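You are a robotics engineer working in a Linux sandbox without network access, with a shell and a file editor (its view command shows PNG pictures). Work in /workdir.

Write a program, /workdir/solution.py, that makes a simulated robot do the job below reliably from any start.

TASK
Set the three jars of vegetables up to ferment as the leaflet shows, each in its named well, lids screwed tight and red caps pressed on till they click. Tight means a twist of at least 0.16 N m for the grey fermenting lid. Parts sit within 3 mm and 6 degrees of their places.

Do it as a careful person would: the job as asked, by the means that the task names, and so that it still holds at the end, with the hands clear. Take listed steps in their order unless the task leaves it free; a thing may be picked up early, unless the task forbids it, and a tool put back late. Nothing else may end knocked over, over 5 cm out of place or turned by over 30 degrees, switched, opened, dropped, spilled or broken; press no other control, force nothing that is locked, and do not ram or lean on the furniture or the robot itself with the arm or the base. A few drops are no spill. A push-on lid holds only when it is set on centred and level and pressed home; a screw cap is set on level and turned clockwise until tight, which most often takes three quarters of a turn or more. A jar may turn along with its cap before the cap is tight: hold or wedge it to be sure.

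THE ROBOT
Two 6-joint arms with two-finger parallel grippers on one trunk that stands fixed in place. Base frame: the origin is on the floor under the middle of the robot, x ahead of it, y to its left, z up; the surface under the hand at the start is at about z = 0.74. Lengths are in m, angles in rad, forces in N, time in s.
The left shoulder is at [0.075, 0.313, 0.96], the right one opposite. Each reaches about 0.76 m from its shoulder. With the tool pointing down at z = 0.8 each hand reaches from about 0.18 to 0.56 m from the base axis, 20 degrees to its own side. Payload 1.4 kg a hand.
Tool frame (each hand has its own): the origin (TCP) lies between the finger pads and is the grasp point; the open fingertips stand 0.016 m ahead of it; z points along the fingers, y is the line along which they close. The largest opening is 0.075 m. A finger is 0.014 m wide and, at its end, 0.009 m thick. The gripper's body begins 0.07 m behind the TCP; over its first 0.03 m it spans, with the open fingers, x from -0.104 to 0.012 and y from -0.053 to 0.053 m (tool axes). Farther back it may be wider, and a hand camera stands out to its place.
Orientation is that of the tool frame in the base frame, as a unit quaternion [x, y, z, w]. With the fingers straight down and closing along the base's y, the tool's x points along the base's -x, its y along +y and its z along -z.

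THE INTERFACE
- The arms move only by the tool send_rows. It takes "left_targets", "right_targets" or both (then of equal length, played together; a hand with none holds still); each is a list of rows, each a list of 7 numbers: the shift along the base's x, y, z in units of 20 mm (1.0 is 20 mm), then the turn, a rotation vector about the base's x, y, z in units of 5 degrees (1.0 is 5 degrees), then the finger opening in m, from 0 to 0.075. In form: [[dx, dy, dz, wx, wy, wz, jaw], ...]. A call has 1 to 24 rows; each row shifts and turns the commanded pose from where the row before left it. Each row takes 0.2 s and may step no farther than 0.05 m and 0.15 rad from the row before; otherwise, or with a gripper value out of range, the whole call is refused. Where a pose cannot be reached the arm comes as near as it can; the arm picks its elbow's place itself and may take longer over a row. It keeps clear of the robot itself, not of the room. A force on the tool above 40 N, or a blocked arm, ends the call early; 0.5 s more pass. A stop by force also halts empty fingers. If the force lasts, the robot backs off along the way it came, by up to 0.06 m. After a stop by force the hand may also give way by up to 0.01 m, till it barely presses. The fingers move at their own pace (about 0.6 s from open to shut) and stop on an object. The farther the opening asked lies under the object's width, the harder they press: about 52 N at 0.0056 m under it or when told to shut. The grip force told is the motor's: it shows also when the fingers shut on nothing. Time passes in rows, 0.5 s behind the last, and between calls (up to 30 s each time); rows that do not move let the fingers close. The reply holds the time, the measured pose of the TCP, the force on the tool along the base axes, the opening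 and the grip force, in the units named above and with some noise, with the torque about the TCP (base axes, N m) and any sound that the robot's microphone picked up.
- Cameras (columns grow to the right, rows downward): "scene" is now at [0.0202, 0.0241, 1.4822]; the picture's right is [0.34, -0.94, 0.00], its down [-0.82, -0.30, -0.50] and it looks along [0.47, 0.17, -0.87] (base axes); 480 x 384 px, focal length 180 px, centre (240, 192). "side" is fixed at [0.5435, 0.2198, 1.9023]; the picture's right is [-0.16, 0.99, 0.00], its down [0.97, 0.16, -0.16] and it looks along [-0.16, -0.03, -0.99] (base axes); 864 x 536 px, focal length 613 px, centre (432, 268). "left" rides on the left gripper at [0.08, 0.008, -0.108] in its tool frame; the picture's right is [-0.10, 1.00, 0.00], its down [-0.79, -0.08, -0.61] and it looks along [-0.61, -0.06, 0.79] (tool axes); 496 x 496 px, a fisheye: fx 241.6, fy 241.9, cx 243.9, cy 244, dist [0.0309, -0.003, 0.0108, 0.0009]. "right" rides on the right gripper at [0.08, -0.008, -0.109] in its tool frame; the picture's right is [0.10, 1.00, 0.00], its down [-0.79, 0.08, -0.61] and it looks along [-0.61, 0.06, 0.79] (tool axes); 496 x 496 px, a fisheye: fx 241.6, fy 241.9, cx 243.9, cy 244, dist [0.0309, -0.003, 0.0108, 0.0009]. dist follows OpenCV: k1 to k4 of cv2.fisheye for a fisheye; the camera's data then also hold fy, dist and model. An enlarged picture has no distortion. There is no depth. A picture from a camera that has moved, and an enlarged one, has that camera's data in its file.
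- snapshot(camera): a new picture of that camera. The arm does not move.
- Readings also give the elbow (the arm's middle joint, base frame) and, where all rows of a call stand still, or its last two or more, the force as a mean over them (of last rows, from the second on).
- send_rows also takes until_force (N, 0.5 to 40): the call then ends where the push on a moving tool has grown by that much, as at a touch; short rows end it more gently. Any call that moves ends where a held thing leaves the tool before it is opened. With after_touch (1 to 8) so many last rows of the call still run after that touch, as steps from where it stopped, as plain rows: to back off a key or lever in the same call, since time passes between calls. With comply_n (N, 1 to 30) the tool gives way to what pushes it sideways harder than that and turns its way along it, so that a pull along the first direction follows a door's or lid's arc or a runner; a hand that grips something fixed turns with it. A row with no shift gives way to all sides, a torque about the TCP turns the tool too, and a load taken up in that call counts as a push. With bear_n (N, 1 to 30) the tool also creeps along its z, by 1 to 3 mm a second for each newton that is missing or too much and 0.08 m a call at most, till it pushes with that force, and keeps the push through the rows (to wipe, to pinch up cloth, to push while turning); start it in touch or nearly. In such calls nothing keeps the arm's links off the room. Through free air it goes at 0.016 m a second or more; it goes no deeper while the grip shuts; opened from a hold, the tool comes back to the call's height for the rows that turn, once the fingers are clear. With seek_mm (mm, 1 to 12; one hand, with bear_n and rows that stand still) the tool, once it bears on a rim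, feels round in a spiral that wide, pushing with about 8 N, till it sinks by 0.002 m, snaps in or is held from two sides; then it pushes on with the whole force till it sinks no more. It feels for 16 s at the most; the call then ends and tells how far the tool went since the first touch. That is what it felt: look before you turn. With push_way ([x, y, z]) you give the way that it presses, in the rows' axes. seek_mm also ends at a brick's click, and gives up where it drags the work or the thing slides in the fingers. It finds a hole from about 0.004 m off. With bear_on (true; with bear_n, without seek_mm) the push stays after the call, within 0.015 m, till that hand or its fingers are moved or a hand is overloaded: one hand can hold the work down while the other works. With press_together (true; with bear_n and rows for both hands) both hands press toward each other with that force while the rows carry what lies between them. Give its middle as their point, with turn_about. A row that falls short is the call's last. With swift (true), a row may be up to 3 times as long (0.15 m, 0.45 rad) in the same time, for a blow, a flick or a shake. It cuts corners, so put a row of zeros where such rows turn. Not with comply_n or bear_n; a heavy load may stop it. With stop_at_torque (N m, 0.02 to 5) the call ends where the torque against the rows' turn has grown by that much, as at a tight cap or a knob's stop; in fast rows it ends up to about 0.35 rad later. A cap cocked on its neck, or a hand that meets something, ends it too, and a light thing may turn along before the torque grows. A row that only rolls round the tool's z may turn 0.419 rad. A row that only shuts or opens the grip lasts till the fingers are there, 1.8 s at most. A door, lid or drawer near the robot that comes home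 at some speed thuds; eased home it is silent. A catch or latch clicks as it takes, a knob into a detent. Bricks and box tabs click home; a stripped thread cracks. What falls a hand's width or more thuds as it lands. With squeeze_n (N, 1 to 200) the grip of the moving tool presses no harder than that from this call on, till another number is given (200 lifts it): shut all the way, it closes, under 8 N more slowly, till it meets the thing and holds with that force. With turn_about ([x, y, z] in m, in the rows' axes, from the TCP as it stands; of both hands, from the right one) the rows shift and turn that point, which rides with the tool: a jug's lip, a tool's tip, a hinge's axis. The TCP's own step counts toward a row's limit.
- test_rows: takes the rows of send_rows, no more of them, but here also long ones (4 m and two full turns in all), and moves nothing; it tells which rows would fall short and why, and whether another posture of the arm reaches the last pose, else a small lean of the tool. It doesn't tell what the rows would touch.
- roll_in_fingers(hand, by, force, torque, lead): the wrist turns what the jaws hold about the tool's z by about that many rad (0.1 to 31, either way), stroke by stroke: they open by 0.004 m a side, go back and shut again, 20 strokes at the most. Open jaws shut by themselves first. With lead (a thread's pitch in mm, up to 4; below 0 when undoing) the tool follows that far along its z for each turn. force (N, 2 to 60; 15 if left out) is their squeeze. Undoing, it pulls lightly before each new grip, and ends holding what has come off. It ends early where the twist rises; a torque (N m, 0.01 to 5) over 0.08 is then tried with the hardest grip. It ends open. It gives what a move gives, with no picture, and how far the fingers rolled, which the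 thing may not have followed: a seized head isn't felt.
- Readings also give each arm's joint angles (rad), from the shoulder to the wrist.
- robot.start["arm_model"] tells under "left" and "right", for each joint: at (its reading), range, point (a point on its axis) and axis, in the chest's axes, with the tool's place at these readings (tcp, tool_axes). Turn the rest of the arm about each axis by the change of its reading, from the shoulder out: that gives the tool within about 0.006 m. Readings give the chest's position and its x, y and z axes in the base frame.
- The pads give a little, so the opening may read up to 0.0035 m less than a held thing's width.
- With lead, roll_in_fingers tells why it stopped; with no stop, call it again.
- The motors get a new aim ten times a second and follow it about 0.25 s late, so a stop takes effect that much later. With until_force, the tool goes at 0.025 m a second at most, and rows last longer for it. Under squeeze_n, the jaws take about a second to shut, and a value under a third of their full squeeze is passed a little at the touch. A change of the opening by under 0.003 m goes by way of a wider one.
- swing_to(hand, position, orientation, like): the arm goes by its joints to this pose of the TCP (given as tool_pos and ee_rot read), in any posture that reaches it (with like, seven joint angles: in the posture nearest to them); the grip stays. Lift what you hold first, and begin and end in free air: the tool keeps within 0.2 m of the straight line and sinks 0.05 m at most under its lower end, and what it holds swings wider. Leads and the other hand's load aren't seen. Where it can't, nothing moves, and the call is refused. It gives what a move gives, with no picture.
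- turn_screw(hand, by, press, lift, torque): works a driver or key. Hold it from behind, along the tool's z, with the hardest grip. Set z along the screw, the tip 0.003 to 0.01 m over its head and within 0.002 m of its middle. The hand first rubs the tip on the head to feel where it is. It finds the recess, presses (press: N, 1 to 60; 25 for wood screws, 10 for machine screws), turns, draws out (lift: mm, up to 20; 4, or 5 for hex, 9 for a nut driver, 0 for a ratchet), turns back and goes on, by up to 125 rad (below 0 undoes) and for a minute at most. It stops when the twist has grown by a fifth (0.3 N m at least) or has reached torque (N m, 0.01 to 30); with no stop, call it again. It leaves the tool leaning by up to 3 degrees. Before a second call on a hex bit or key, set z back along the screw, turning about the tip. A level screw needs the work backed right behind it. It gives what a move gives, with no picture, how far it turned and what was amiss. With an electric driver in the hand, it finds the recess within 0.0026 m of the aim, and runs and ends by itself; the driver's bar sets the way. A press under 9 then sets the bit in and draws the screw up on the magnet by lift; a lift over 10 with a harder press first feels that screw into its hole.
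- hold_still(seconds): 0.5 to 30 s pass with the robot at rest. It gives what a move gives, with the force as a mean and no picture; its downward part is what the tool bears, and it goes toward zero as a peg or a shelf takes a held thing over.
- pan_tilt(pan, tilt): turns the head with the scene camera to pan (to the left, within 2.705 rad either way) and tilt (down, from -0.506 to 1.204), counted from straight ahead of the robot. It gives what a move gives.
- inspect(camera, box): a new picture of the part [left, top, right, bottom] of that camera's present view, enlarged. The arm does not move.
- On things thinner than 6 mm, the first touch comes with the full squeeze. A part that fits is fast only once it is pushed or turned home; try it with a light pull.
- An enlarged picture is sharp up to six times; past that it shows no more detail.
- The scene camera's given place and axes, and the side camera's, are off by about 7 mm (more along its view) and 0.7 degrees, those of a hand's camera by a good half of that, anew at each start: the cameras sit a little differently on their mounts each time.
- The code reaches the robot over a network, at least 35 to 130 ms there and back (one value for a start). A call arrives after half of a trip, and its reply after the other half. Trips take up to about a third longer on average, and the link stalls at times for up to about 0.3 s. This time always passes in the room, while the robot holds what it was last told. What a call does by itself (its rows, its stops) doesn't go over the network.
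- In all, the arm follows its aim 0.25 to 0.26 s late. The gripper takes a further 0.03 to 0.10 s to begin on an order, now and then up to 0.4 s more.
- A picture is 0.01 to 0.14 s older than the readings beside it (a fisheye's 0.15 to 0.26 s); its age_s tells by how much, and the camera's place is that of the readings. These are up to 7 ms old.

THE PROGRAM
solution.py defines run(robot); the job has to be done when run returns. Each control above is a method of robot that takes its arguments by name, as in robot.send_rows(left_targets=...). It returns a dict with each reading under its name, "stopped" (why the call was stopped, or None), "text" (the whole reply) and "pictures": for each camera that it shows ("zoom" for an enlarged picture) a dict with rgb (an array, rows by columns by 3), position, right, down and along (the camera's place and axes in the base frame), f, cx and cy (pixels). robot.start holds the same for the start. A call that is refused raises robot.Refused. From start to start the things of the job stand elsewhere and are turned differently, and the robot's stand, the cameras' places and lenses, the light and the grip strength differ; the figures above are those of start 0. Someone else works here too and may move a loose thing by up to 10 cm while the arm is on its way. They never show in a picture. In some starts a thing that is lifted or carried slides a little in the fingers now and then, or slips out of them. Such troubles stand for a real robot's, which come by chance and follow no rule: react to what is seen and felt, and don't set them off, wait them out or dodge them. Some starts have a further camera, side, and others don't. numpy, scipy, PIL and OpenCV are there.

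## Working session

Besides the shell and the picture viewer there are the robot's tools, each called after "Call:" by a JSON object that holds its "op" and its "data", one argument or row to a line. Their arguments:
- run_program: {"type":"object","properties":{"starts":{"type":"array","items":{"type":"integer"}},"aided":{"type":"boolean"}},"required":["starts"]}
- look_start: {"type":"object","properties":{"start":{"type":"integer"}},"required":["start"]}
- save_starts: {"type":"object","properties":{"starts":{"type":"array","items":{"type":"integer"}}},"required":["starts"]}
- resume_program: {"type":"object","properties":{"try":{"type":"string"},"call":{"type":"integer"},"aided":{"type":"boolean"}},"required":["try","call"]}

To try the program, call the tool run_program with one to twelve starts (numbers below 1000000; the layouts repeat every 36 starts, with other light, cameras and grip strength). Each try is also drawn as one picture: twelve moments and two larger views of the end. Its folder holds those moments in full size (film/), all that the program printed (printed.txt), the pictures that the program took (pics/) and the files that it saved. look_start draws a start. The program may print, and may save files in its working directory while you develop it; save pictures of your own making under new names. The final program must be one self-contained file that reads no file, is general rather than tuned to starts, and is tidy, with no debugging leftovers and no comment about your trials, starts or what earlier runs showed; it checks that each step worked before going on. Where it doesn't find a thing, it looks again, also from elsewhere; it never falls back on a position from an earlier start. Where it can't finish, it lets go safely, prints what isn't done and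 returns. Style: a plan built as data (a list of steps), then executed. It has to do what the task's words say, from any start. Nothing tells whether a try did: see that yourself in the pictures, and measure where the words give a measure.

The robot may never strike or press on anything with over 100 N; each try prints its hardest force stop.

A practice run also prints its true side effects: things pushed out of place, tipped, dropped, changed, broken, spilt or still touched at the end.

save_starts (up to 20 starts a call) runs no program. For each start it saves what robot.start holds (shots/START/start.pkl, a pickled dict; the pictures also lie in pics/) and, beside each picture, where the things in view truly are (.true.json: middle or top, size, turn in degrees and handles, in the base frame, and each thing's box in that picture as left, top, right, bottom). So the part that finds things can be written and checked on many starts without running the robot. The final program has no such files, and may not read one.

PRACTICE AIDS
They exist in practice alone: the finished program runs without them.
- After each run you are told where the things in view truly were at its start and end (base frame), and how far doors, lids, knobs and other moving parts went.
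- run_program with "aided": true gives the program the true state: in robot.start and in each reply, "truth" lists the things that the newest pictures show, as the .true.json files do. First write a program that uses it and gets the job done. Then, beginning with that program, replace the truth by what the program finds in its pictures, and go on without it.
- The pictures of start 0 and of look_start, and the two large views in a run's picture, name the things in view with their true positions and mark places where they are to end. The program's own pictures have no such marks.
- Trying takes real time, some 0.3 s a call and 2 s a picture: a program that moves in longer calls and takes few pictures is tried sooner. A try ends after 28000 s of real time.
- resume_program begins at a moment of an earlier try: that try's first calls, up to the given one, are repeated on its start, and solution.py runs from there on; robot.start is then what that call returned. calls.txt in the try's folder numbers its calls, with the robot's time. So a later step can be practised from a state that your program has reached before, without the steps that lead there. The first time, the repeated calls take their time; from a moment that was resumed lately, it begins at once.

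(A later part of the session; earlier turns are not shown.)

Call:
{"op": "run_program", "data": {
  "starts": [5],
  "aided": true
}}

```text
start 5: the program ran to its end; ended at 354 s after 227 calls; force stops 0; side effects: ferment lid0 is still touched; picture: runs/012_start5/film.png
truly, at the start (base frame, m): fermenting jar stand middle [0.359, 0.192, 0.754], turned -89.0 degrees; kraut jar middle [0.3, 0.587, 0.792], turned 154.0 degrees; stoneware weight middle [0.293, 0.463, 0.755], turned 65.0 degrees; clear airlock middle [0.395, -0.081, 0.757], turned -98.0 degrees; yellow airlock float middle [0.388, -0.121, 0.755], turned 95.0 degrees; beet jar middle [0.53, 0.641, 0.792], turned 72.0 degrees; stoneware weight middle [0.371, 0.685, 0.755], turned -158.0 degrees; clear airlock middle [0.407, -0.272, 0.774], turned 39.0 degrees; yellow airlock float middle [0.248, -0.121, 0.755], turned 175.0 degrees; carrot jar middle [0.412, 0.533, 0.792], turned 104.0 degrees; stoneware weight middle [0.292, 0.388, 0.755], turned -153.0 degrees; clear airlock middle [0.311, -0.171, 0.774], turned -158.0 degrees; yellow airlock float middle [0.517, -0.267, 0.755], turned 55.0 degrees; grey fermenting lid middle [0.413, 0.41, 0.754], turned -54.0 degrees; red airlock cap middle [0.262, 0.056, 0.746], turned -11.0 degrees; grey fermenting lid middle [0.479, 0.192, 0.754], turned 34.0 degrees
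truly, at the end (base frame, m): fermenting jar stand middle [0.359, 0.192, 0.754], turned -89.0 degrees; kraut jar middle [0.357, 0.291, 0.803], turned 90.0 degrees; stoneware weight middle [0.359, 0.191, 0.837], turned 8.0 degrees; clear airlock middle [0.395, -0.081, 0.757], turned -98.0 degrees; yellow airlock float middle [0.388, -0.121, 0.755], turned 95.0 degrees; beet jar middle [0.36, 0.192, 0.802], turned 23.0 degrees; stoneware weight middle [0.361, 0.092, 0.837], turned 113.0 degrees; clear airlock middle [0.407, -0.272, 0.774], turned 39.0 degrees; yellow airlock float middle [0.248, -0.121, 0.755], turned 175.0 degrees; carrot jar middle [0.361, 0.093, 0.802], turned 35.0 degrees; stoneware weight middle [0.356, 0.291, 0.837], turned -179.0 degrees; clear airlock middle [0.311, -0.171, 0.774], turned -158.0 degrees; yellow airlock float middle [0.517, -0.267, 0.755], turned 55.0 degrees; grey fermenting lid middle [0.356, 0.291, 0.859], turned -163.0 degrees; red airlock cap middle [0.262, 0.056, 0.746], turned -11.0 degrees; grey fermenting lid middle [0.479, 0.192, 0.754], turned 34.0 degrees
Trouble('end')
```

```bash
cd /workdir/runs/012_start5; sed -n '/STEP/,$p' log.txt | head -62 | cut -c1-230; echo ...; tail -42 log.txt | cut -c1-230
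```

```text
STEP Step(kind='jar', vegetable='kraut') call 12 cpu 17 wall 31
PICK jar left at[299.9 586.4 792.5] cost 0.00 tilt 15 spot None
  drv 13 l n9 at[296.4 583.7 980.0] miss[-1.7 -0.4 0.4] dq[0.1 -0.4 0.4 -0.1 0.2 0.0] F[-1.7 -1.9 -1.0] Tz 0.03 w 75.1  
  look 15 jar:0.76[-1.2 -0.2 3.1] wei:0.91 jar:0.84 lid:0.97 wei:0.74 jar:0.99 
  drv 16 l n9 at[299.6 583.2 880.8] miss[0.6 0.1 1.2] dq[-0.0 0.0 -0.3 0.3 -0.1 0.1] F[-0.1 -0.4 0.5] Tz 0.00 w 75.1  
  look 17 jar:0.77 wei:0.93 jar:0.93 lid:0.94 wei:0.66 
  look 18 jar:0.76[-0.4 -0.8 0.4]  jar-true[0.5 -2.1 0.6] lean 0.3/0
  drv 19 l n9 at[298.2 582.7 826.8] miss[-0.6 0.1 -0.9] dq[-0.0 0.1 0.0 -0.0 0.2 -0.2] F[0.1 -0.2 1.7] Tz -0.05 w 75.1  
  look 20 jar:0.76[-0.8 -0.5 -0.4]  jar-true[0.3 -2.3 0.6] lean 0.3/0
  drv 21 l n1 at[298.8 582.8 825.3] miss[0.2 0.4 0.5] dq[-0.1 -0.2 0.2 -0.3 0.2 -0.0] F[-0.3 0.6 1.6] Tz -0.01 w 75.1  
  grip 22 (0.0,) -> 56.7 f 54.7 moved[0.1 0.3 -0.9]
  drv 23 l n5 at[297.4 582.5 845.8] miss[-1.5 -0.6 -3.6] dq[0.2 0.4 0.3 -0.3 -0.1 0.1] F[-0.3 -0.1 -4.6] Tz -0.01 w 56.7  
  drv 24 l n20 at[352.7 287.9 976.5] miss[-1.5 -1.8 -0.1] dq[-0.3 -0.2 0.2 0.1 -0.1 -0.4] F[-1.0 -0.3 -4.7] Tz 0.02 w 56.7  
  look 25 jar:0.85 wei:0.83[-3.4 -2.7 -0.4] wel:1.00 wei:0.91 wel:1.00 sta:0.93 lid:0.87 jar:0.84 wel:0.99 lid:0.71 cap:0.91 lid:0.88 
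  drv 26 l n9 at[353.6 290.3 878.1] miss[1.0 0.2 1.4] dq[0.1 0.1 -0.5 0.4 -0.2 0.2] F[0.3 0.0 -1.2] Tz 0.01 w 56.7  
  look 27 jar:0.81 wei:0.89 wei:0.80 wel:1.00 sta:0.90 lid:0.96 jar:0.95 wel:0.99 cap:0.97 lid:0.85 air:0.62 
  look 28 wel:0.91[0.1 0.5 0.4] jar:0.82[0.3 -0.2 -0.4]  jar-true[-1.4 -1.3 0.8] lean 0.2/1
  drv 29 l n6 at[353.2 292.4 855.8] miss[0.6 2.1 -0.1] dq[0.2 0.2 -0.2 0.1 0.4 -0.1] F[-0.5 0.3 -1.6] Tz -0.01 w 56.7  
  look 30 wel:0.85[0.1 0.4 0.6] jar:0.81[0.1 -0.1 -0.2]  jar-true[-0.9 -1.7 0.3] lean 0.4/1
  drv 31 l n1 at[353.3 290.1 856.0] miss[0.8 0.5 -0.1] dq[0.1 0.1 -0.1 -0.1 -0.0 -0.0] F[0.4 -1.1 -3.0] Tz -0.03 w 56.7  
  drv 32 l n1 at[353.2 289.8 856.0] miss[0.7 0.1 -0.1] dq[0.0 0.2 -0.2 -0.0 0.0 -0.1] F[1.1 0.4 -3.5] Tz -0.03 w 56.7  
  drv 33 l n1 at[352.3 288.3 856.1] miss[-0.2 -1.4 0.1] dq[-0.3 -0.0 0.0 0.0 0.0 0.0] F[2.9 0.2 -3.9] Tz -0.02 w 56.7  
  drv 34 l n1 at[352.4 290.3 856.0] miss[-0.1 0.7 -0.1] dq[0.2 -0.0 0.0 -0.0 -0.0 -0.0] F[1.1 -1.6 -3.2] Tz 0.01 w 56.7  
  look 35 wel:0.85[0.1 0.3 0.6] jar:0.80[0.0 -0.1 -0.1]  jar-true[-0.7 -1.4 0.7] lean 0.4/1
  drv 36 l n1 at[352.4 289.6 855.9] miss[-0.0 -0.1 -0.3] dq[-0.0 -0.0 0.1 -0.2 0.0 -0.1] F[0.2 -0.2 -3.5] Tz 0.00 w 56.7  
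  drv 37 l n7 at[352.5 290.1 847.2] miss[0.0 -0.1 1.0] dq[0.1 -0.3 0.1 0.0 -0.1 0.1] F[-0.9 -0.4 -1.3] Tz 0.03 w 56.7 contact 
entered 0.0117 0.01270638057393425
  drv 38 l n6 at[351.9 289.4 835.1] miss[-0.5 -0.8 0.6] dq[-0.2 -0.2 0.1 0.0 -0.0 0.2] F[-1.1 0.5 -2.0] Tz 0.02 w 56.7 contact 
release 0.0006089401550603002
  grip 39 (0.0693,) -> 69.0 f 0.0 moved[2.3 0.1 0.3]
  drv 40 l n11 at[356.1 289.7 901.1] miss[1.8 -0.1 0.7] dq[-0.0 -0.0 -0.1 -0.3 -0.0 0.1] F[0.3 0.0 -1.6] Tz 0.03 w 69.0  
  look 41 wel:0.80[-0.7 -0.5 0.2] jar:0.81[-0.9 1.2 1.5]  jar-true[-1.4 -1.4 1.3] lean 0.3/0
{<lib.Thing object at 0x7f4617e8d810>: True, <lib.Thing object at 0x7f461878abe0>: True} 0.0009169730934274201
STEP Step(kind='jar', vegetable='beet') call 41 cpu 25 wall 100
PICK jar left at[530.4 637.5 792.5] cost 0.23 tilt 30 spot None
  drv 43 l n25 at[524.8 631.3 881.4] miss[-0.0 -3.1 2.7] dq[-0.2 -1.2 1.6 -0.8 -0.3 -0.1] F[-2.5 -3.0 -1.0] Tz 0.01 w 74.5  
  look 44 jar:0.94 
  look 45 jar:0.76[0.0 -0.2 0.1]  jar-true[0.8 -3.1 0.5] lean 0.1/0
  drv 46 l n1 at[525.0 633.3 876.5] miss[-0.7 -1.8 -2.0] dq[-0.2 -0.0 0.4 0.0 0.2 -0.0] F[-4.4 -3.3 0.5] Tz 0.01 w 74.5  
  drv 47 l n1 at[524.1 634.0 875.8] miss[-1.7 -1.1 -2.7] dq[0.0 0.0 0.4 0.1 -0.1 0.0] F[2.4 1.3 -0.2] Tz -0.03 w 74.5  
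  drv 48 l n1 at[527.4 636.4 880.3] miss[1.6 1.1 1.9] dq[0.0 0.4 -1.0 0.4 -0.0 -0.1] F[-3.8 -3.8 -1.1] Tz -0.01 w 74.5  
  drv 49 l n1 at[526.6 636.9 881.0] miss[0.7 1.6 2.6] dq[0.1 -0.1 -0.3 -0.0 0.1 -0.0] F[1.0 0.1 0.7] Tz -0.01 w 74.5  
  drv 50 l n9 at[523.9 635.2 824.9] miss[-2.0 -0.2 -1.5] dq[0.2 0.5 -0.8 1.1 -0.2 0.1] F[1.1 -0.1 0.0] Tz 0.02 w 74.5  
  look 51 jar:0.81[-0.9 0.5 0.1]  jar-true[0.7 -3.1 0.5] lean 0.1/0
  drv 52 l n1 at[527.4 637.0 824.4] miss[1.5 1.7 0.8] dq[0.0 -0.2 0.4 -0.9 0.0 -0.0] F[0.2 -0.6 0.3] Tz 0.07 w 74.5  
  drv 53 l n1 at[527.8 636.7 824.8] miss[1.9 1.4 1.3] dq[-0.0 0.3 -0.7 0.1 -0.0 0.1] F[1.6 0.6 0.5] Tz 0.00 w 74.5  
  drv 54 l n1 at[523.7 633.6 819.4] miss[-2.3 -1.7 -4.1] dq[0.0 -0.0 0.9 -0.3 -0.0 -0.0] F[3.8 2.8 -0.9] Tz 0.03 w 74.5  
  drv 55 l n1 at[527.0 636.3 824.5] miss[1.3 1.1 0.9] dq[-0.0 0.1 -0.3 -0.1 0.2 -0.1] F[-0.4 -0.8 -0.7] Tz 0.01 w 74.5  
  grip 56 (0.0,) -> 57.5 f 53.8 moved[0.5 0.2 0.8]
  drv 57 l n5 at[524.0 634.4 843.7] miss[-3.5 -2.2 -6.6] dq[0.0 0.7 -0.2 0.9 -0.0 0.0] F[-0.4 -0.6 -4.4] Tz 0.02 w 57.5  
  drv 59 l n34 at[353.0 194.3 877.1] miss[-1.6 2.5 -0.7] dq[0.1 -0.3 0.5 0.0 0.3 -0.1] F[2.4 -0.5 -2.7] Tz -0.03 w 57.5  
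  look 60 jar:0.72 jar:0.89 wel:0.80 wel:0.97 sta:0.68 wel:0.99 cap:0.99 lid:0.92 lid:0.54 lid:0.72 flo:0.73 air:0.67 air:0.81 
  look 61 wel:0.96[-0.2 0.3 0.1] jar:0.71[-0.1 0.1 0.5]  jar-true[-4.3 -0.5 0.7] lean 1.6/1
  drv 62 l n7 at[354.0 191.1 855.9] miss[-1.0 0.3 0.4] dq[0.1 -0.3 0.1 0.2 -0.2 0.2] F[-0.4 0.4 -1.1] Tz -0.02 w 57.5  
  look 63 wel:0.92[-0.7 -0.6 -0.3] jar:0.76[-0.1 0.1 0.4]  jar-true[-4.1 -0.6 0.2] lean 0.1/1
  drv 64 l n1 at[354.7 191.7 854.8] miss[-0.3 0.8 -0.6] dq[0.1 -0.1 0.2 -0.2 0.0 -0.1] F[-2.2 1.5 -1.9] Tz 0.00 w 57.5  
  drv 65 l n1 at[354.5 190.6 854.8] miss[-0.4 -0.4 -0.5] dq[-0.0 0.1 -0.1 0.1 -0.1 -0.1] F[-2.6 1.0 -2.3] Tz -0.02 w 57.5  
  drv 66 l n1 at[356.4 190.6 856.3] miss[1.3 -0.5 1.0] dq[-0.0 -0.0 -0.2 -0.1 0.0 0.0] F[-0.9 0.7 -2.8] Tz 0.02 w 57.5  
  drv 67 l n1 at[355.7 191.4 855.4] miss[0.7 0.3 0.1] dq[0.1 0.0 -0.0 -0.1 -0.1 0.1] F[1.0 -0.4 -1.9] Tz 0.01 w 57.5  
  drv 68 l n8 at[354.3 191.9 847.6] miss[-0.9 1.1 2.3] dq[0.2 -0.4 -0.3 1.1 -0.2 0.1] F[-5.8 2.3 16.7] Tz 0.00 w 57.5 contact 
entered 0.0117 0.013990155743858534
  drv 69 l n7 at[354.3 191.6 833.8] miss[-0.8 0.9 0.2] dq[-0.1 -0.1 -0.1 0.4 0.3 -0.0] F[-3.2 2.8 6.3] Tz -0.08 w 57.5 contact 
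...
h 0.102 0.10335182180335711
  drv 217 l n4 at[354.0 288.4 872.2] miss[3.6 -2.5 2.8] dq[-0.3 -0.3 -0.3 -0.3 -0.3 -0.0] F[-2.9 0.2 12.4] Tz 0.01 w 58.3 contact 
h 0.099 0.10187484962473636
  drv 218 l n4 at[352.6 290.9 866.3] miss[2.1 -0.0 -0.1] dq[-0.1 0.2 -0.1 -0.4 0.1 0.1] F[0.8 -0.1 0.0] Tz 0.02 w 58.3 contact 
h 0.096 0.09594350741246349
  drv 219 l n3 at[352.7 290.8 864.4] miss[2.2 -0.1 1.1] dq[0.1 -0.2 0.0 -0.5 -0.2 0.1] F[1.3 0.1 8.9] Tz 0.03 w 58.3 contact 
h 0.093 0.09410932238912362
  look 220 lid:0.86[0.0 0.0 0.1]  jar-true[-2.7 -1.4 0.6] lean 0.5/1 lid-true[-0.0 -0.6 -0.7] lean 0.9/1
  drv 221 l n6 at[353.2 290.3 864.2] miss[2.6 -1.7 0.9] dq[-0.2 0.1 -0.3 -0.3 -0.1 -0.7] F[-1.6 0.1 6.4] Tz 0.05 w 58.3 contact 
a 14.999999999999998 0.09387828907219564
  drv 222 l n6 at[353.6 291.5 864.2] miss[2.6 -1.5 0.9] dq[-0.1 0.0 -0.3 -0.3 -0.1 -0.5] F[1.5 0.0 10.7] Tz 0.09 w 58.3 contact 
a 29.999999999999996 0.09393680344722333
  drv 223 l n6 at[354.0 292.1 864.3] miss[2.4 -1.8 0.9] dq[-0.0 -0.1 -0.1 -0.5 -0.4 -0.4] F[1.0 -0.2 8.3] Tz 0.07 w 58.3 contact 
a 45.0 0.09397037111636941
  drv 224 l n6 at[354.5 292.2 864.1] miss[2.0 -2.3 0.7] dq[-0.1 -0.0 -0.2 -0.3 -0.5 -0.4] F[2.2 -0.3 7.0] Tz 0.07 w 58.3 contact 
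a 59.99999999999999 0.09378376967890845
  drv 225 l n6 at[355.3 292.7 863.8] miss[1.8 -2.2 0.4] dq[-0.2 0.1 -0.2 -0.2 -0.4 -0.3] F[-2.4 -1.2 5.9] Tz 0.05 w 58.3 contact 
a 75.0 0.0934851094505631
  drv 226 l n6 at[355.5 293.4 863.7] miss[0.9 -1.6 0.3] dq[-0.2 -0.1 0.0 -0.3 -0.2 -0.2] F[0.1 -0.7 5.0] Tz 0.08 w 58.3 contact 
a 90.0 0.09336267102561802
  look 227 lid:0.90[0.0 0.1 0.1]  jar-true[-2.7 -0.3 0.5] lean 0.5/1 lid-true[-0.8 -1.6 -0.1] lean 1.0/1
Traceback (most recent call last):
  File "solution.py", line 29, in run
    for step in make_plan(): W.carry_out(step)
                             ~~~~~~~~~~~^^^^^^
  File "/workdir/dev/harness.py", line 36, in <lambda>
    old=getattr(cls,name);setattr(cls,name,lambda s,*a,**k:f(old,s,*a,**k))
                                                           ~^^^^^^^^^^^^^^
  File "/workdir/dev/harness.py", line 78, in _
    dump(s,f'ck_{s.robot.n:04d}.pkl');log(f'STEP {step} call {s.robot.n} cpu {time.process_time():.0f} wall {time.time()-T0:.0f}');return old(s,step)
                                                                                                                                          ~~~^^^^^^^^
  File "/workdir/dev/src/70_job.py", line 175, in carry_out
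    self.fit(move.arm, base)
    ~~~~~~~~^^^^^^^^^^^^^^^^
  File "/workdir/dev/src/70_job.py", line 163, in fit
    self.dev_finish(arm, base, tool)
    ~~~~~~~~~~~~~~~^^^^^^^^^^^^^^^^^
  File "solution.py", line 13, in dev_finish
    self.sight.peer(arm.side,[base,thing]);raise Trouble('end')
                                           ^^^^^^^^^^^^^^^^^^^^
lib.Trouble: end
```

```bash
cd /workdir; ls; ls dev dev/src runs; wc -l dev/src/*.py
```

```text
dev
pics
runs
shots
solution.py
start0
dev:
__pycache__
ba.pkl
base.py
c1.py
c2.py
c3.py
c4.py
ed.py
harness.py
kin0.py
lib.py
m.png
m2.png
montage.py
p1.py
pnp0.pkl
pnp006.pkl
pnp4.pkl
rec.py
reg.pkl
s1.py
src
t1.py
t2.py
t3.py
t4.py
t5.py
t6.py
t7.py
truth.py
v1.py
vis0.py
x1.py

dev/src:
00_geometry.py
10_shapes.py
20_view.py
30_belief.py
40_sight.py
50_arm.py
60_planner.py
70_job.py

runs:
002_start0
003_start0
004_start0
004_start4
005_start0
006_start0
007_start0
007_start4
008_start9
009_start16
010_start1
010_start12
010_start15
010_start5
010_start8
010_start9
011_start5
012_start5
  154 dev/src/00_geometry.py
  189 dev/src/10_shapes.py
  154 dev/src/20_view.py
  168 dev/src/30_belief.py
  424 dev/src/40_sight.py
  112 dev/src/50_arm.py
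  203 dev/src/60_planner.py
  189 dev/src/70_job.py
 1593 total
```

```bash
cd /workdir/dev; cat src/00_geometry.py src/10_shapes.py
```

```text
"""Sets three jars of vegetables up to ferment: jars, weights, lids, airlocks, floats, caps.

Things are found by fitting their outlines to the pictures. One Kalman filter holds their poses
together with the errors of the arms and of the cameras' mounts, so that each look serves both.
The job itself is the list of steps from make_plan(), which run() carries out.
"""
import copy
import itertools
from dataclasses import dataclass, field

import cv2
import numpy as np
from numpy.linalg import norm
from scipy.spatial.transform import Rotation

MM = 1e-3
DEG = np.pi / 180
TABLE_Z = 0.74
UP = np.array([0.0, 0.0, 1.0])


class Trouble(Exception):
    """A step did not go as it should; the text says what was seen or felt."""


# ---------------------------------------------------------------------------- geometry

def unit(v):
    return v / (norm(v, axis=-1, keepdims=True) + 1e-12)


def pose(place=(0.0, 0.0, 0.0), axes=np.eye(3)):
    """Homogeneous transform; both parts may have leading dimensions."""
    place, axes = np.asarray(place, float), np.asarray(axes, float)
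    out = np.zeros(np.broadcast_shapes(place.shape[:-1], axes.shape[:-2]) + (4, 4))
    out[..., :3, :3], out[..., :3, 3], out[..., 3, 3] = axes, place, 1.0
    return out


def turn(rotvec):
    rotvec = np.asarray(rotvec, float)
    return Rotation.from_rotvec(rotvec.reshape(-1, 3)).as_matrix().reshape(rotvec.shape + (3,))


def rotvec_of(axes):
    return Rotation.from_matrix(axes).as_rotvec()


def nudge(twist):
    """Transform for a small shift and turn."""
    return pose(twist[..., :3], turn(twist[..., 3:]))


def spin(angle):
    return pose(axes=turn(np.asarray(angle, float)[..., None] * UP))


def inverse(frame):
    axes = np.swapaxes(frame[..., :3, :3], -1, -2)
    return pose(-(axes @ frame[..., :3, 3:])[..., 0], axes)


def carry(frame, points):
    """Points (rows) given in a frame, expressed outside it."""
    if frame.ndim == 2:
        return points @ frame[:3, :3].T + frame[:3, 3]
    rows = frame[..., :3, :].reshape(-1, 4) @ np.c_[points, np.ones(len(points))].T
    return np.swapaxes(rows.reshape(frame.shape[:-2] + (3, len(points))), -1, -2)


def adjoint(frame):
    """Matrix that expresses a twist given in a frame outside it."""
    axes = frame[:3, :3]
    return np.block([[axes, np.cross(frame[:3, 3], axes.T).T], [np.zeros((3, 3)), axes]])


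def lean(frame):
    """Angle between a frame's z and the vertical."""
    return np.arccos(np.clip(frame[..., 2, 2], -1, 1))


def raised(frame, height):
    return pose(np.asarray(height, float)[..., None] * UP) @ frame


def grid(*ranges):
    return np.stack(np.meshgrid(*ranges, indexing="ij"), -1).reshape(-1, len(ranges))


def span(half, step):
    count = int(np.ceil(half / step))
    return np.arange(-count, count + 1) * step


def pointing(heading, tilt):
    """Tool axes with the fingers leaning by tilt from straight down toward heading."""
    lean_axes = turn(np.asarray(tilt, float)[..., None] * np.array([0.0, -1.0, 0.0]))
    return spin(heading)[..., :3, :3] @ lean_axes @ np.diag([-1.0, 1.0, -1.0])


# ---------------------------------------------------------------------------- kinematics

UPPER_ARM, FOREARM, FOREARM_BEND = 0.264, np.hypot(0.245, 0.06), np.arctan2(0.06, 0.245)
SHOULDER_OUT, WRIST_LINK = 0.02, 0.074
WRIST_IN_TOOL = np.array([-0.0439, 0.0, -0.1663])
ARM_FOOT = {"left": np.array([0.06, 0.3, 0.96]), "right": np.array([0.06, -0.3, 0.96])}
# Joints as used here: swing, shoulder, elbow, wrist pitch, wrist yaw, roll, alike for both arms.
JOINT_LOW = np.array([-2.5, -1.5, FOREARM_BEND + 0.2, -1.5, -1.35, -2.02])
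JOINT_HIGH = np.array([2.5, 2.02, 2.9, 1.5, 1.35, 2.02])


def chain(side, joints):
    """A point on each joint's axis, those axes and the tool's pose."""
    swing, shoulder, elbow, bend, yaw, roll = np.moveaxis(joints[..., None], -2, 0)
    out = np.concatenate([np.cos(swing), np.sin(swing), 0 * swing], -1)
    across = np.cross(UP, out)
    fore, pitch = shoulder + elbow - FOREARM_BEND, shoulder + elbow + bend - np.pi / 2
    link = np.cos(pitch) * out - np.sin(pitch) * UP
    back = -np.sin(pitch) * out - np.cos(pitch) * UP
    z = np.cos(yaw) * link + np.sin(yaw) * across
    x = np.cos(roll) * back + np.sin(roll) * np.cross(z, back)
    steps = [ARM_FOOT[side] + 0 * out, SHOULDER_OUT * out,
             UPPER_ARM * (np.sin(shoulder) * out + np.cos(shoulder) * UP),
             FOREARM * (np.sin(fore) * out + np.cos(fore) * UP), WRIST_LINK * link, 0 * out]
    points = np.cumsum(np.stack(steps, -2), -2)
    axes = np.stack([UP + 0 * out, across, across, across, -back, z], -2)
    tool = np.stack([x, np.cross(z, x), z], -1)
    return points, axes, pose(points[..., 5, :] - tool @ WRIST_IN_TOOL, tool)


def solve_joints(side, tool):
    """Joints for a tool pose; the elbow is straight where the pose is too far."""
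    x, z = tool[..., :3, 0], tool[..., :3, 2]
    wrist = tool[..., :3, 3] + tool[..., :3, :3] @ WRIST_IN_TOOL - ARM_FOOT[side]
    swing = np.arctan2(wrist[..., 1], wrist[..., 0])
    out = np.stack([np.cos(swing), np.sin(swing), 0 * swing], -1)
    pitch = np.arctan2(-z[..., 2], (z * out).sum(-1))
    yaw = np.arcsin(np.clip((z * np.cross(UP, out)).sum(-1), -1, 1))
    ahead = (wrist * out).sum(-1) - SHOULDER_OUT - WRIST_LINK * np.cos(pitch)
    above = wrist[..., 2] + WRIST_LINK * np.sin(pitch)
    fold = np.arccos(np.clip((ahead ** 2 + above ** 2 - UPPER_ARM ** 2 - FOREARM ** 2)
                             / (2 * UPPER_ARM * FOREARM), -1, 1))
    shoulder = np.arctan2(ahead, above) - np.arctan2(FOREARM * np.sin(fold), UPPER_ARM + FOREARM * np.cos(fold))
    elbow = fold + FOREARM_BEND
    back = -np.sin(pitch)[..., None] * out - np.cos(pitch)[..., None] * UP
    roll = np.arctan2((x * np.cross(z, back)).sum(-1), (x * back).sum(-1))
    return np.stack([swing, shoulder, elbow, pitch - shoulder - elbow + np.pi / 2, yaw, roll], -1)


def joint_room(joints):
    """Angle left to the nearest joint limit; negative beyond it."""
    return np.minimum(joints - JOINT_LOW, JOINT_HIGH - joints).min(-1)


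# ---------------------------------------------------------------------------- shapes

@dataclass
class Lathe:
    """A surface of revolution: (radius, height) in mm from the bottom up."""
    profile: tuple
    solid: bool = True
    rings: tuple = ()     # corners whose whole circle shows
    hidden: tuple = ()    # corners whose circle does not show


@dataclass
class Shape:
    height: float
    lathes: tuple = ()
    prism: tuple = ()     # length along y and the cross-section's corners (x, z), in mm
    bodies: tuple = ()    # cylinders (radius, bottom, top) in mm that fill the thing out
    dye: tuple = ()       # points in mm that show its colour


def ring(radius, height, count=12):
    return tuple((radius * np.cos(a), radius * np.sin(a), height) for a in np.arange(count) * 2 * np.pi / count)


def block(length, width, height):
    return length, ((-width / 2, 0), (width / 2, 0), (width / 2, height), (-width / 2, height))


SHAPES = {
    "jar": Shape(0.105, (Lathe(((25.4, 2.8), (25.4, 72))), Lathe(((25.1, 104.9),), False, (0,)),
                         Lathe(((22.45, 104.9),), False, (0,))), bodies=((29, 0, 105),), dye=ring(17, 66)),
    "weight": Shape(0.0293, (Lathe(((20.55, 0.3), (20.55, 8.7), (19.4, 11.3))),
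                             Lathe(((6.85, 11.3), (6.85, 27.7), (4.9, 29.3)), hidden=(0,))),
                    bodies=((20.6, 0, 11), (7, 11, 29.3)), dye=ring(15, 6)),
    "lid": Shape(0.0278, (Lathe(((29.7, 0), (29.7, 15.2))), Lathe(((11, 15.5), (11, 26.7), (10.1, 27.8))),
                          Lathe(((6.2, 27.8),), False, (0,))), bodies=((30, 0, 15.5), (11, 15.5, 28)), dye=ring(25, 8)),
    "airlock": Shape(0.068, (Lathe(((16.9, 18.5), (16.9, 68)), False, (1,)), Lathe(((15, 68),), False, (0,)),
                             Lathe(((3.95, 19.3), (3.95, 50.5), (2.6, 51.8)), hidden=(0,))),
                     bodies=((4, 0, 18), (17, 18, 68))),
    "float": Shape(0.03, (Lathe(((10.45, 0), (10.45, 29), (9.3, 29.9))),), bodies=((10.5, 0, 30),), dye=ring(6, 18)),
    "cap": Shape(0.012, (Lathe(((20.4, 0), (20.4, 11.4), (19.3, 12))),), bodies=((20.5, 0, 12),), dye=ring(14, 7)),
    "well": Shape(0.0177, (Lathe(((30.2, 17.7),), False, (0,)),)),
    "stand": Shape(0.028, prism=block(300, 92, 27.7),
                   dye=tuple(itertools.product((-34, 34), (-138, -50, 50, 138), (27.7,)))),
    "rack": Shape(0.017, prism=block(200, 50, 17), dye=tuple(itertools.product((-15, 15), (-88, -30, 30, 88), (17,)))),
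    "leaflet": Shape(0.265, prism=(420, ((0, 0), (120, 0), (144, 265))),
                     dye=tuple((144 * up, y, 265 * up) for up in (0.05, 0.3, 0.58, 0.85) for y in (-195, -75, 75, 195))),
}
WELL_FLOOR, WELL_PITCH = 0.010, 0.1
VEGETABLES = ("kraut", "beet", "carrot")
# Colours against the table's: log red/green, log blue/green and log brightness.
COLOURS = {
    "kraut": (0.05, -0.6, 0.12), "beet": (0.68, 0.08, -0.9), "carrot": (0.66, -0.76, -0.25),
    "weight": (0.34, -0.3, -0.44), "lid": (0.07, -0.04, -0.62), "float": (0.28, -1.16, 0.15),
    "cap": (1.16, -0.2, -0.8), "stand": (0.43, -0.51, -0.12), "rack": (0.14, -0.2, 0.36), "leaflet": (0.15, -0.2, 0.25),
}


def lathe_outline(lathe, eye, step):
    """Points and tangents of a lathe's outline as seen from eye."""
    profile = np.array(lathe.profile, float) * MM
    facing, away = np.arctan2(eye[1], eye[0]), max(np.hypot(eye[0], eye[1]), 1e-6)
    rises = np.diff(profile, axis=0)
    grazing = np.arccos(np.clip((profile[:-1, 0] + rises[:, 0] * (eye[2] - profile[:-1, 1]) / rises[:, 1]) / away, -1, 1))
    seen = [np.pi * (eye[2] < profile[0, 1]), *grazing, np.pi * (eye[2] > profile[-1, 1])]
    for corner, (radius, height) in enumerate(profile):
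        low, high = sorted(seen[corner:corner + 2])
        low *= corner not in lathe.rings
        count = int((high - low) * radius / min(step, radius / 4) + 0.5) * (corner not in lathe.hidden)
        arc = low + (high - low) * (np.arange(count) + 0.5) / max(count, 1)
        arc = facing + np.r_[arc, -arc]
        yield np.c_[radius * np.cos(arc), radius * np.sin(arc), height + 0 * arc, -np.sin(arc), np.cos(arc), 0 * arc]
    for start, rise, angle in zip(profile, rises, grazing):
        count = int(norm(rise) / step) * (0 < angle < np.pi)
        line = start + rise * (np.arange(count)[:, None] + 0.5) / max(count, 1)
        for way in (facing - angle, facing + angle):
            plane = np.array([[np.cos(way), np.sin(way), 0], [0, 0, 1]])
            yield np.c_[line @ plane, np.tile(unit(rise) @ plane, (count, 1))]


def line_outline(start, end, step):
    count = max(int(norm(end - start) / step), 1)
    points = start + (end - start) * (np.arange(count)[:, None] + 0.5) / count
    return np.c_[points, np.tile(unit(end - start), (count, 1))]


def prism_faces(prism):
    """Outward normals and offsets of a prism's faces: the long ones, then the two ends."""
    section = np.insert(np.array(prism[1], float) * MM, 1, 0, axis=1)
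    normals = unit(np.cross([0, 1, 0], np.roll(section, -1, 0) - section))
    offsets = np.r_[(normals * section).sum(1), [prism[0] * MM / 2] * 2]
    return section, np.r_[normals, [[0, -1, 0], [0, 1, 0]]], offsets


def prism_outline(prism, eye, step):
    section, normals, offsets = prism_faces(prism)
    shows = normals @ eye > offsets
    ends = normals[-2:] * offsets[-1]
    for face, (corner, following) in enumerate(zip(section, np.roll(section, -1, 0))):
        if shows[face] or shows[(face - 1) % len(section)]:
            yield line_outline(corner + ends[0], corner + ends[1], step)
        for end, end_shows in zip(ends, shows[-2:]):
            if shows[face] or end_shows:
                yield line_outline(corner + end, following + end, step)


def behind_cylinder(points, eye, radius, bottom, top):
    ray = eye - points
    a = (ray[:, :2] ** 2).sum(1) + 1e-12
    b = (points[:, :2] * ray[:, :2]).sum(1)
    square = b * b - a * ((points[:, :2] ** 2).sum(1) - radius ** 2)
    root = np.sqrt(np.maximum(square, 0))
    cuts = (np.array([[bottom], [top]]) - points[:, 2]) / (ray[:, 2] + 1e-12)
    enter = np.maximum(np.maximum((-b - root) / a, cuts.min(0)), 0)
    return (square > 0) & (enter < np.minimum(np.minimum((root - b) / a, cuts.max(0)), 1))


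def behind_prism(points, eye, prism):
    _, normals, offsets = prism_faces(prism)
    rate = (eye - points) @ normals.T + 1e-12
    cuts = (offsets - points @ normals.T) / rate
    return np.where(rate < 0, cuts, 0).max(1).clip(0) < np.where(rate > 0, cuts, 1).min(1).clip(None, 1)


def outline(shape, eye, step):
    """Rows of point and tangent on all edges that a shape shows to eye, in its own frame."""
    if shape.prism:
        return np.concatenate(list(prism_outline(shape.prism, eye, 3 * step)))
    parts = []
    for lathe in shape.lathes:
        rows = np.concatenate(list(lathe_outline(lathe, eye, step)))
        for other in shape.lathes:
            if other.solid and other is not lathe:
                (radius, bottom), top = other.profile[0], other.profile[-1][1]
                rows = rows[~behind_cylinder(rows[:, :3], eye, (radius - 0.3) * MM, (bottom + 0.3) * MM, (top - 0.3) * MM)]
        parts.append(rows)
    return np.concatenate(parts)


def hidden_by(shape, points, eye):
    """Which points a shape hides from eye, all in its frame."""
    points = points + 1.5 * MM * unit(eye - points)
    if shape.prism:
        return behind_prism(points, eye, shape.prism)
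    hidden = np.zeros(len(points), bool)
    for lathe in shape.lathes:
        if lathe.solid:
            (radius, bottom), top = lathe.profile[0], lathe.profile[-1][1]
            hidden |= behind_cylinder(points, eye, (radius + 0.7) * MM, bottom * MM, (top + 0.7) * MM)
    return hidden


def hull_of(shape):
    """Corners of a hull round a shape."""
    if shape.prism:
        return np.array([(x, y, z) for x, z in shape.prism[1] for y in (-shape.prism[0] / 2, shape.prism[0] / 2)]) * MM
    return np.array([point for radius, *heights in shape.bodies for z in heights for point in ring(radius, z)]).reshape(-1, 3) * MM


def shape_distance(shape, points):
    """Signed distance from points in a shape's frame to it."""
    if shape.prism:
        _, normals, offsets = prism_faces(shape.prism)
        over = points @ normals.T - offsets
        return np.where(over.max(-1) > 0, norm(over.clip(0), axis=-1), over.max(-1))
    radial, height = np.hypot(points[..., 0], points[..., 1]), points[..., 2]
    nearest = np.full(radial.shape, np.inf)
    for radius, bottom, top in np.array(shape.bodies).reshape(-1, 3) * MM:
        out, over = radial - radius, np.maximum(bottom - height, height - top)
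        nearest = np.minimum(nearest, np.hypot(out.clip(0), over.clip(0)) + np.maximum(out, over).clip(None, 0))
    return nearest


# The gripper in its tool frame, in mm; a finger's y counts from its inner face.
FINGER_EDGES = (((6, 0, 16), (-6, 0, 16), (-30, 0.8, -10.4)), ((6, 3, 16), (6, 7.65, -10.6), (6, 12.8, -23)))
FINGER_HULL = ((7, -1, 17), (-7, -1, 17), (7, 4.5, 17), (-32, -1, -10), (-106, -1, -48), (8, -1, -60),
               (7, 11, -10), (8, 33, -42), (8, 33, -60))
PALM_HULL = tuple(itertools.product((-105, 14), (-62, 62), (-50, -125)))


def on_finger(corners, opening, way):
    return (np.array(corners) * MM + [0, opening / 2, 0]) * [1, way, 1]


def finger_outline(opening):
    lines = [on_finger(edge, opening, way) for edge in FINGER_EDGES for way in (-1, 1)]
    return np.concatenate([line_outline(start, end, 0.7 * MM)[1:-1] for line in lines for start, end in zip(line, line[1:])])
```

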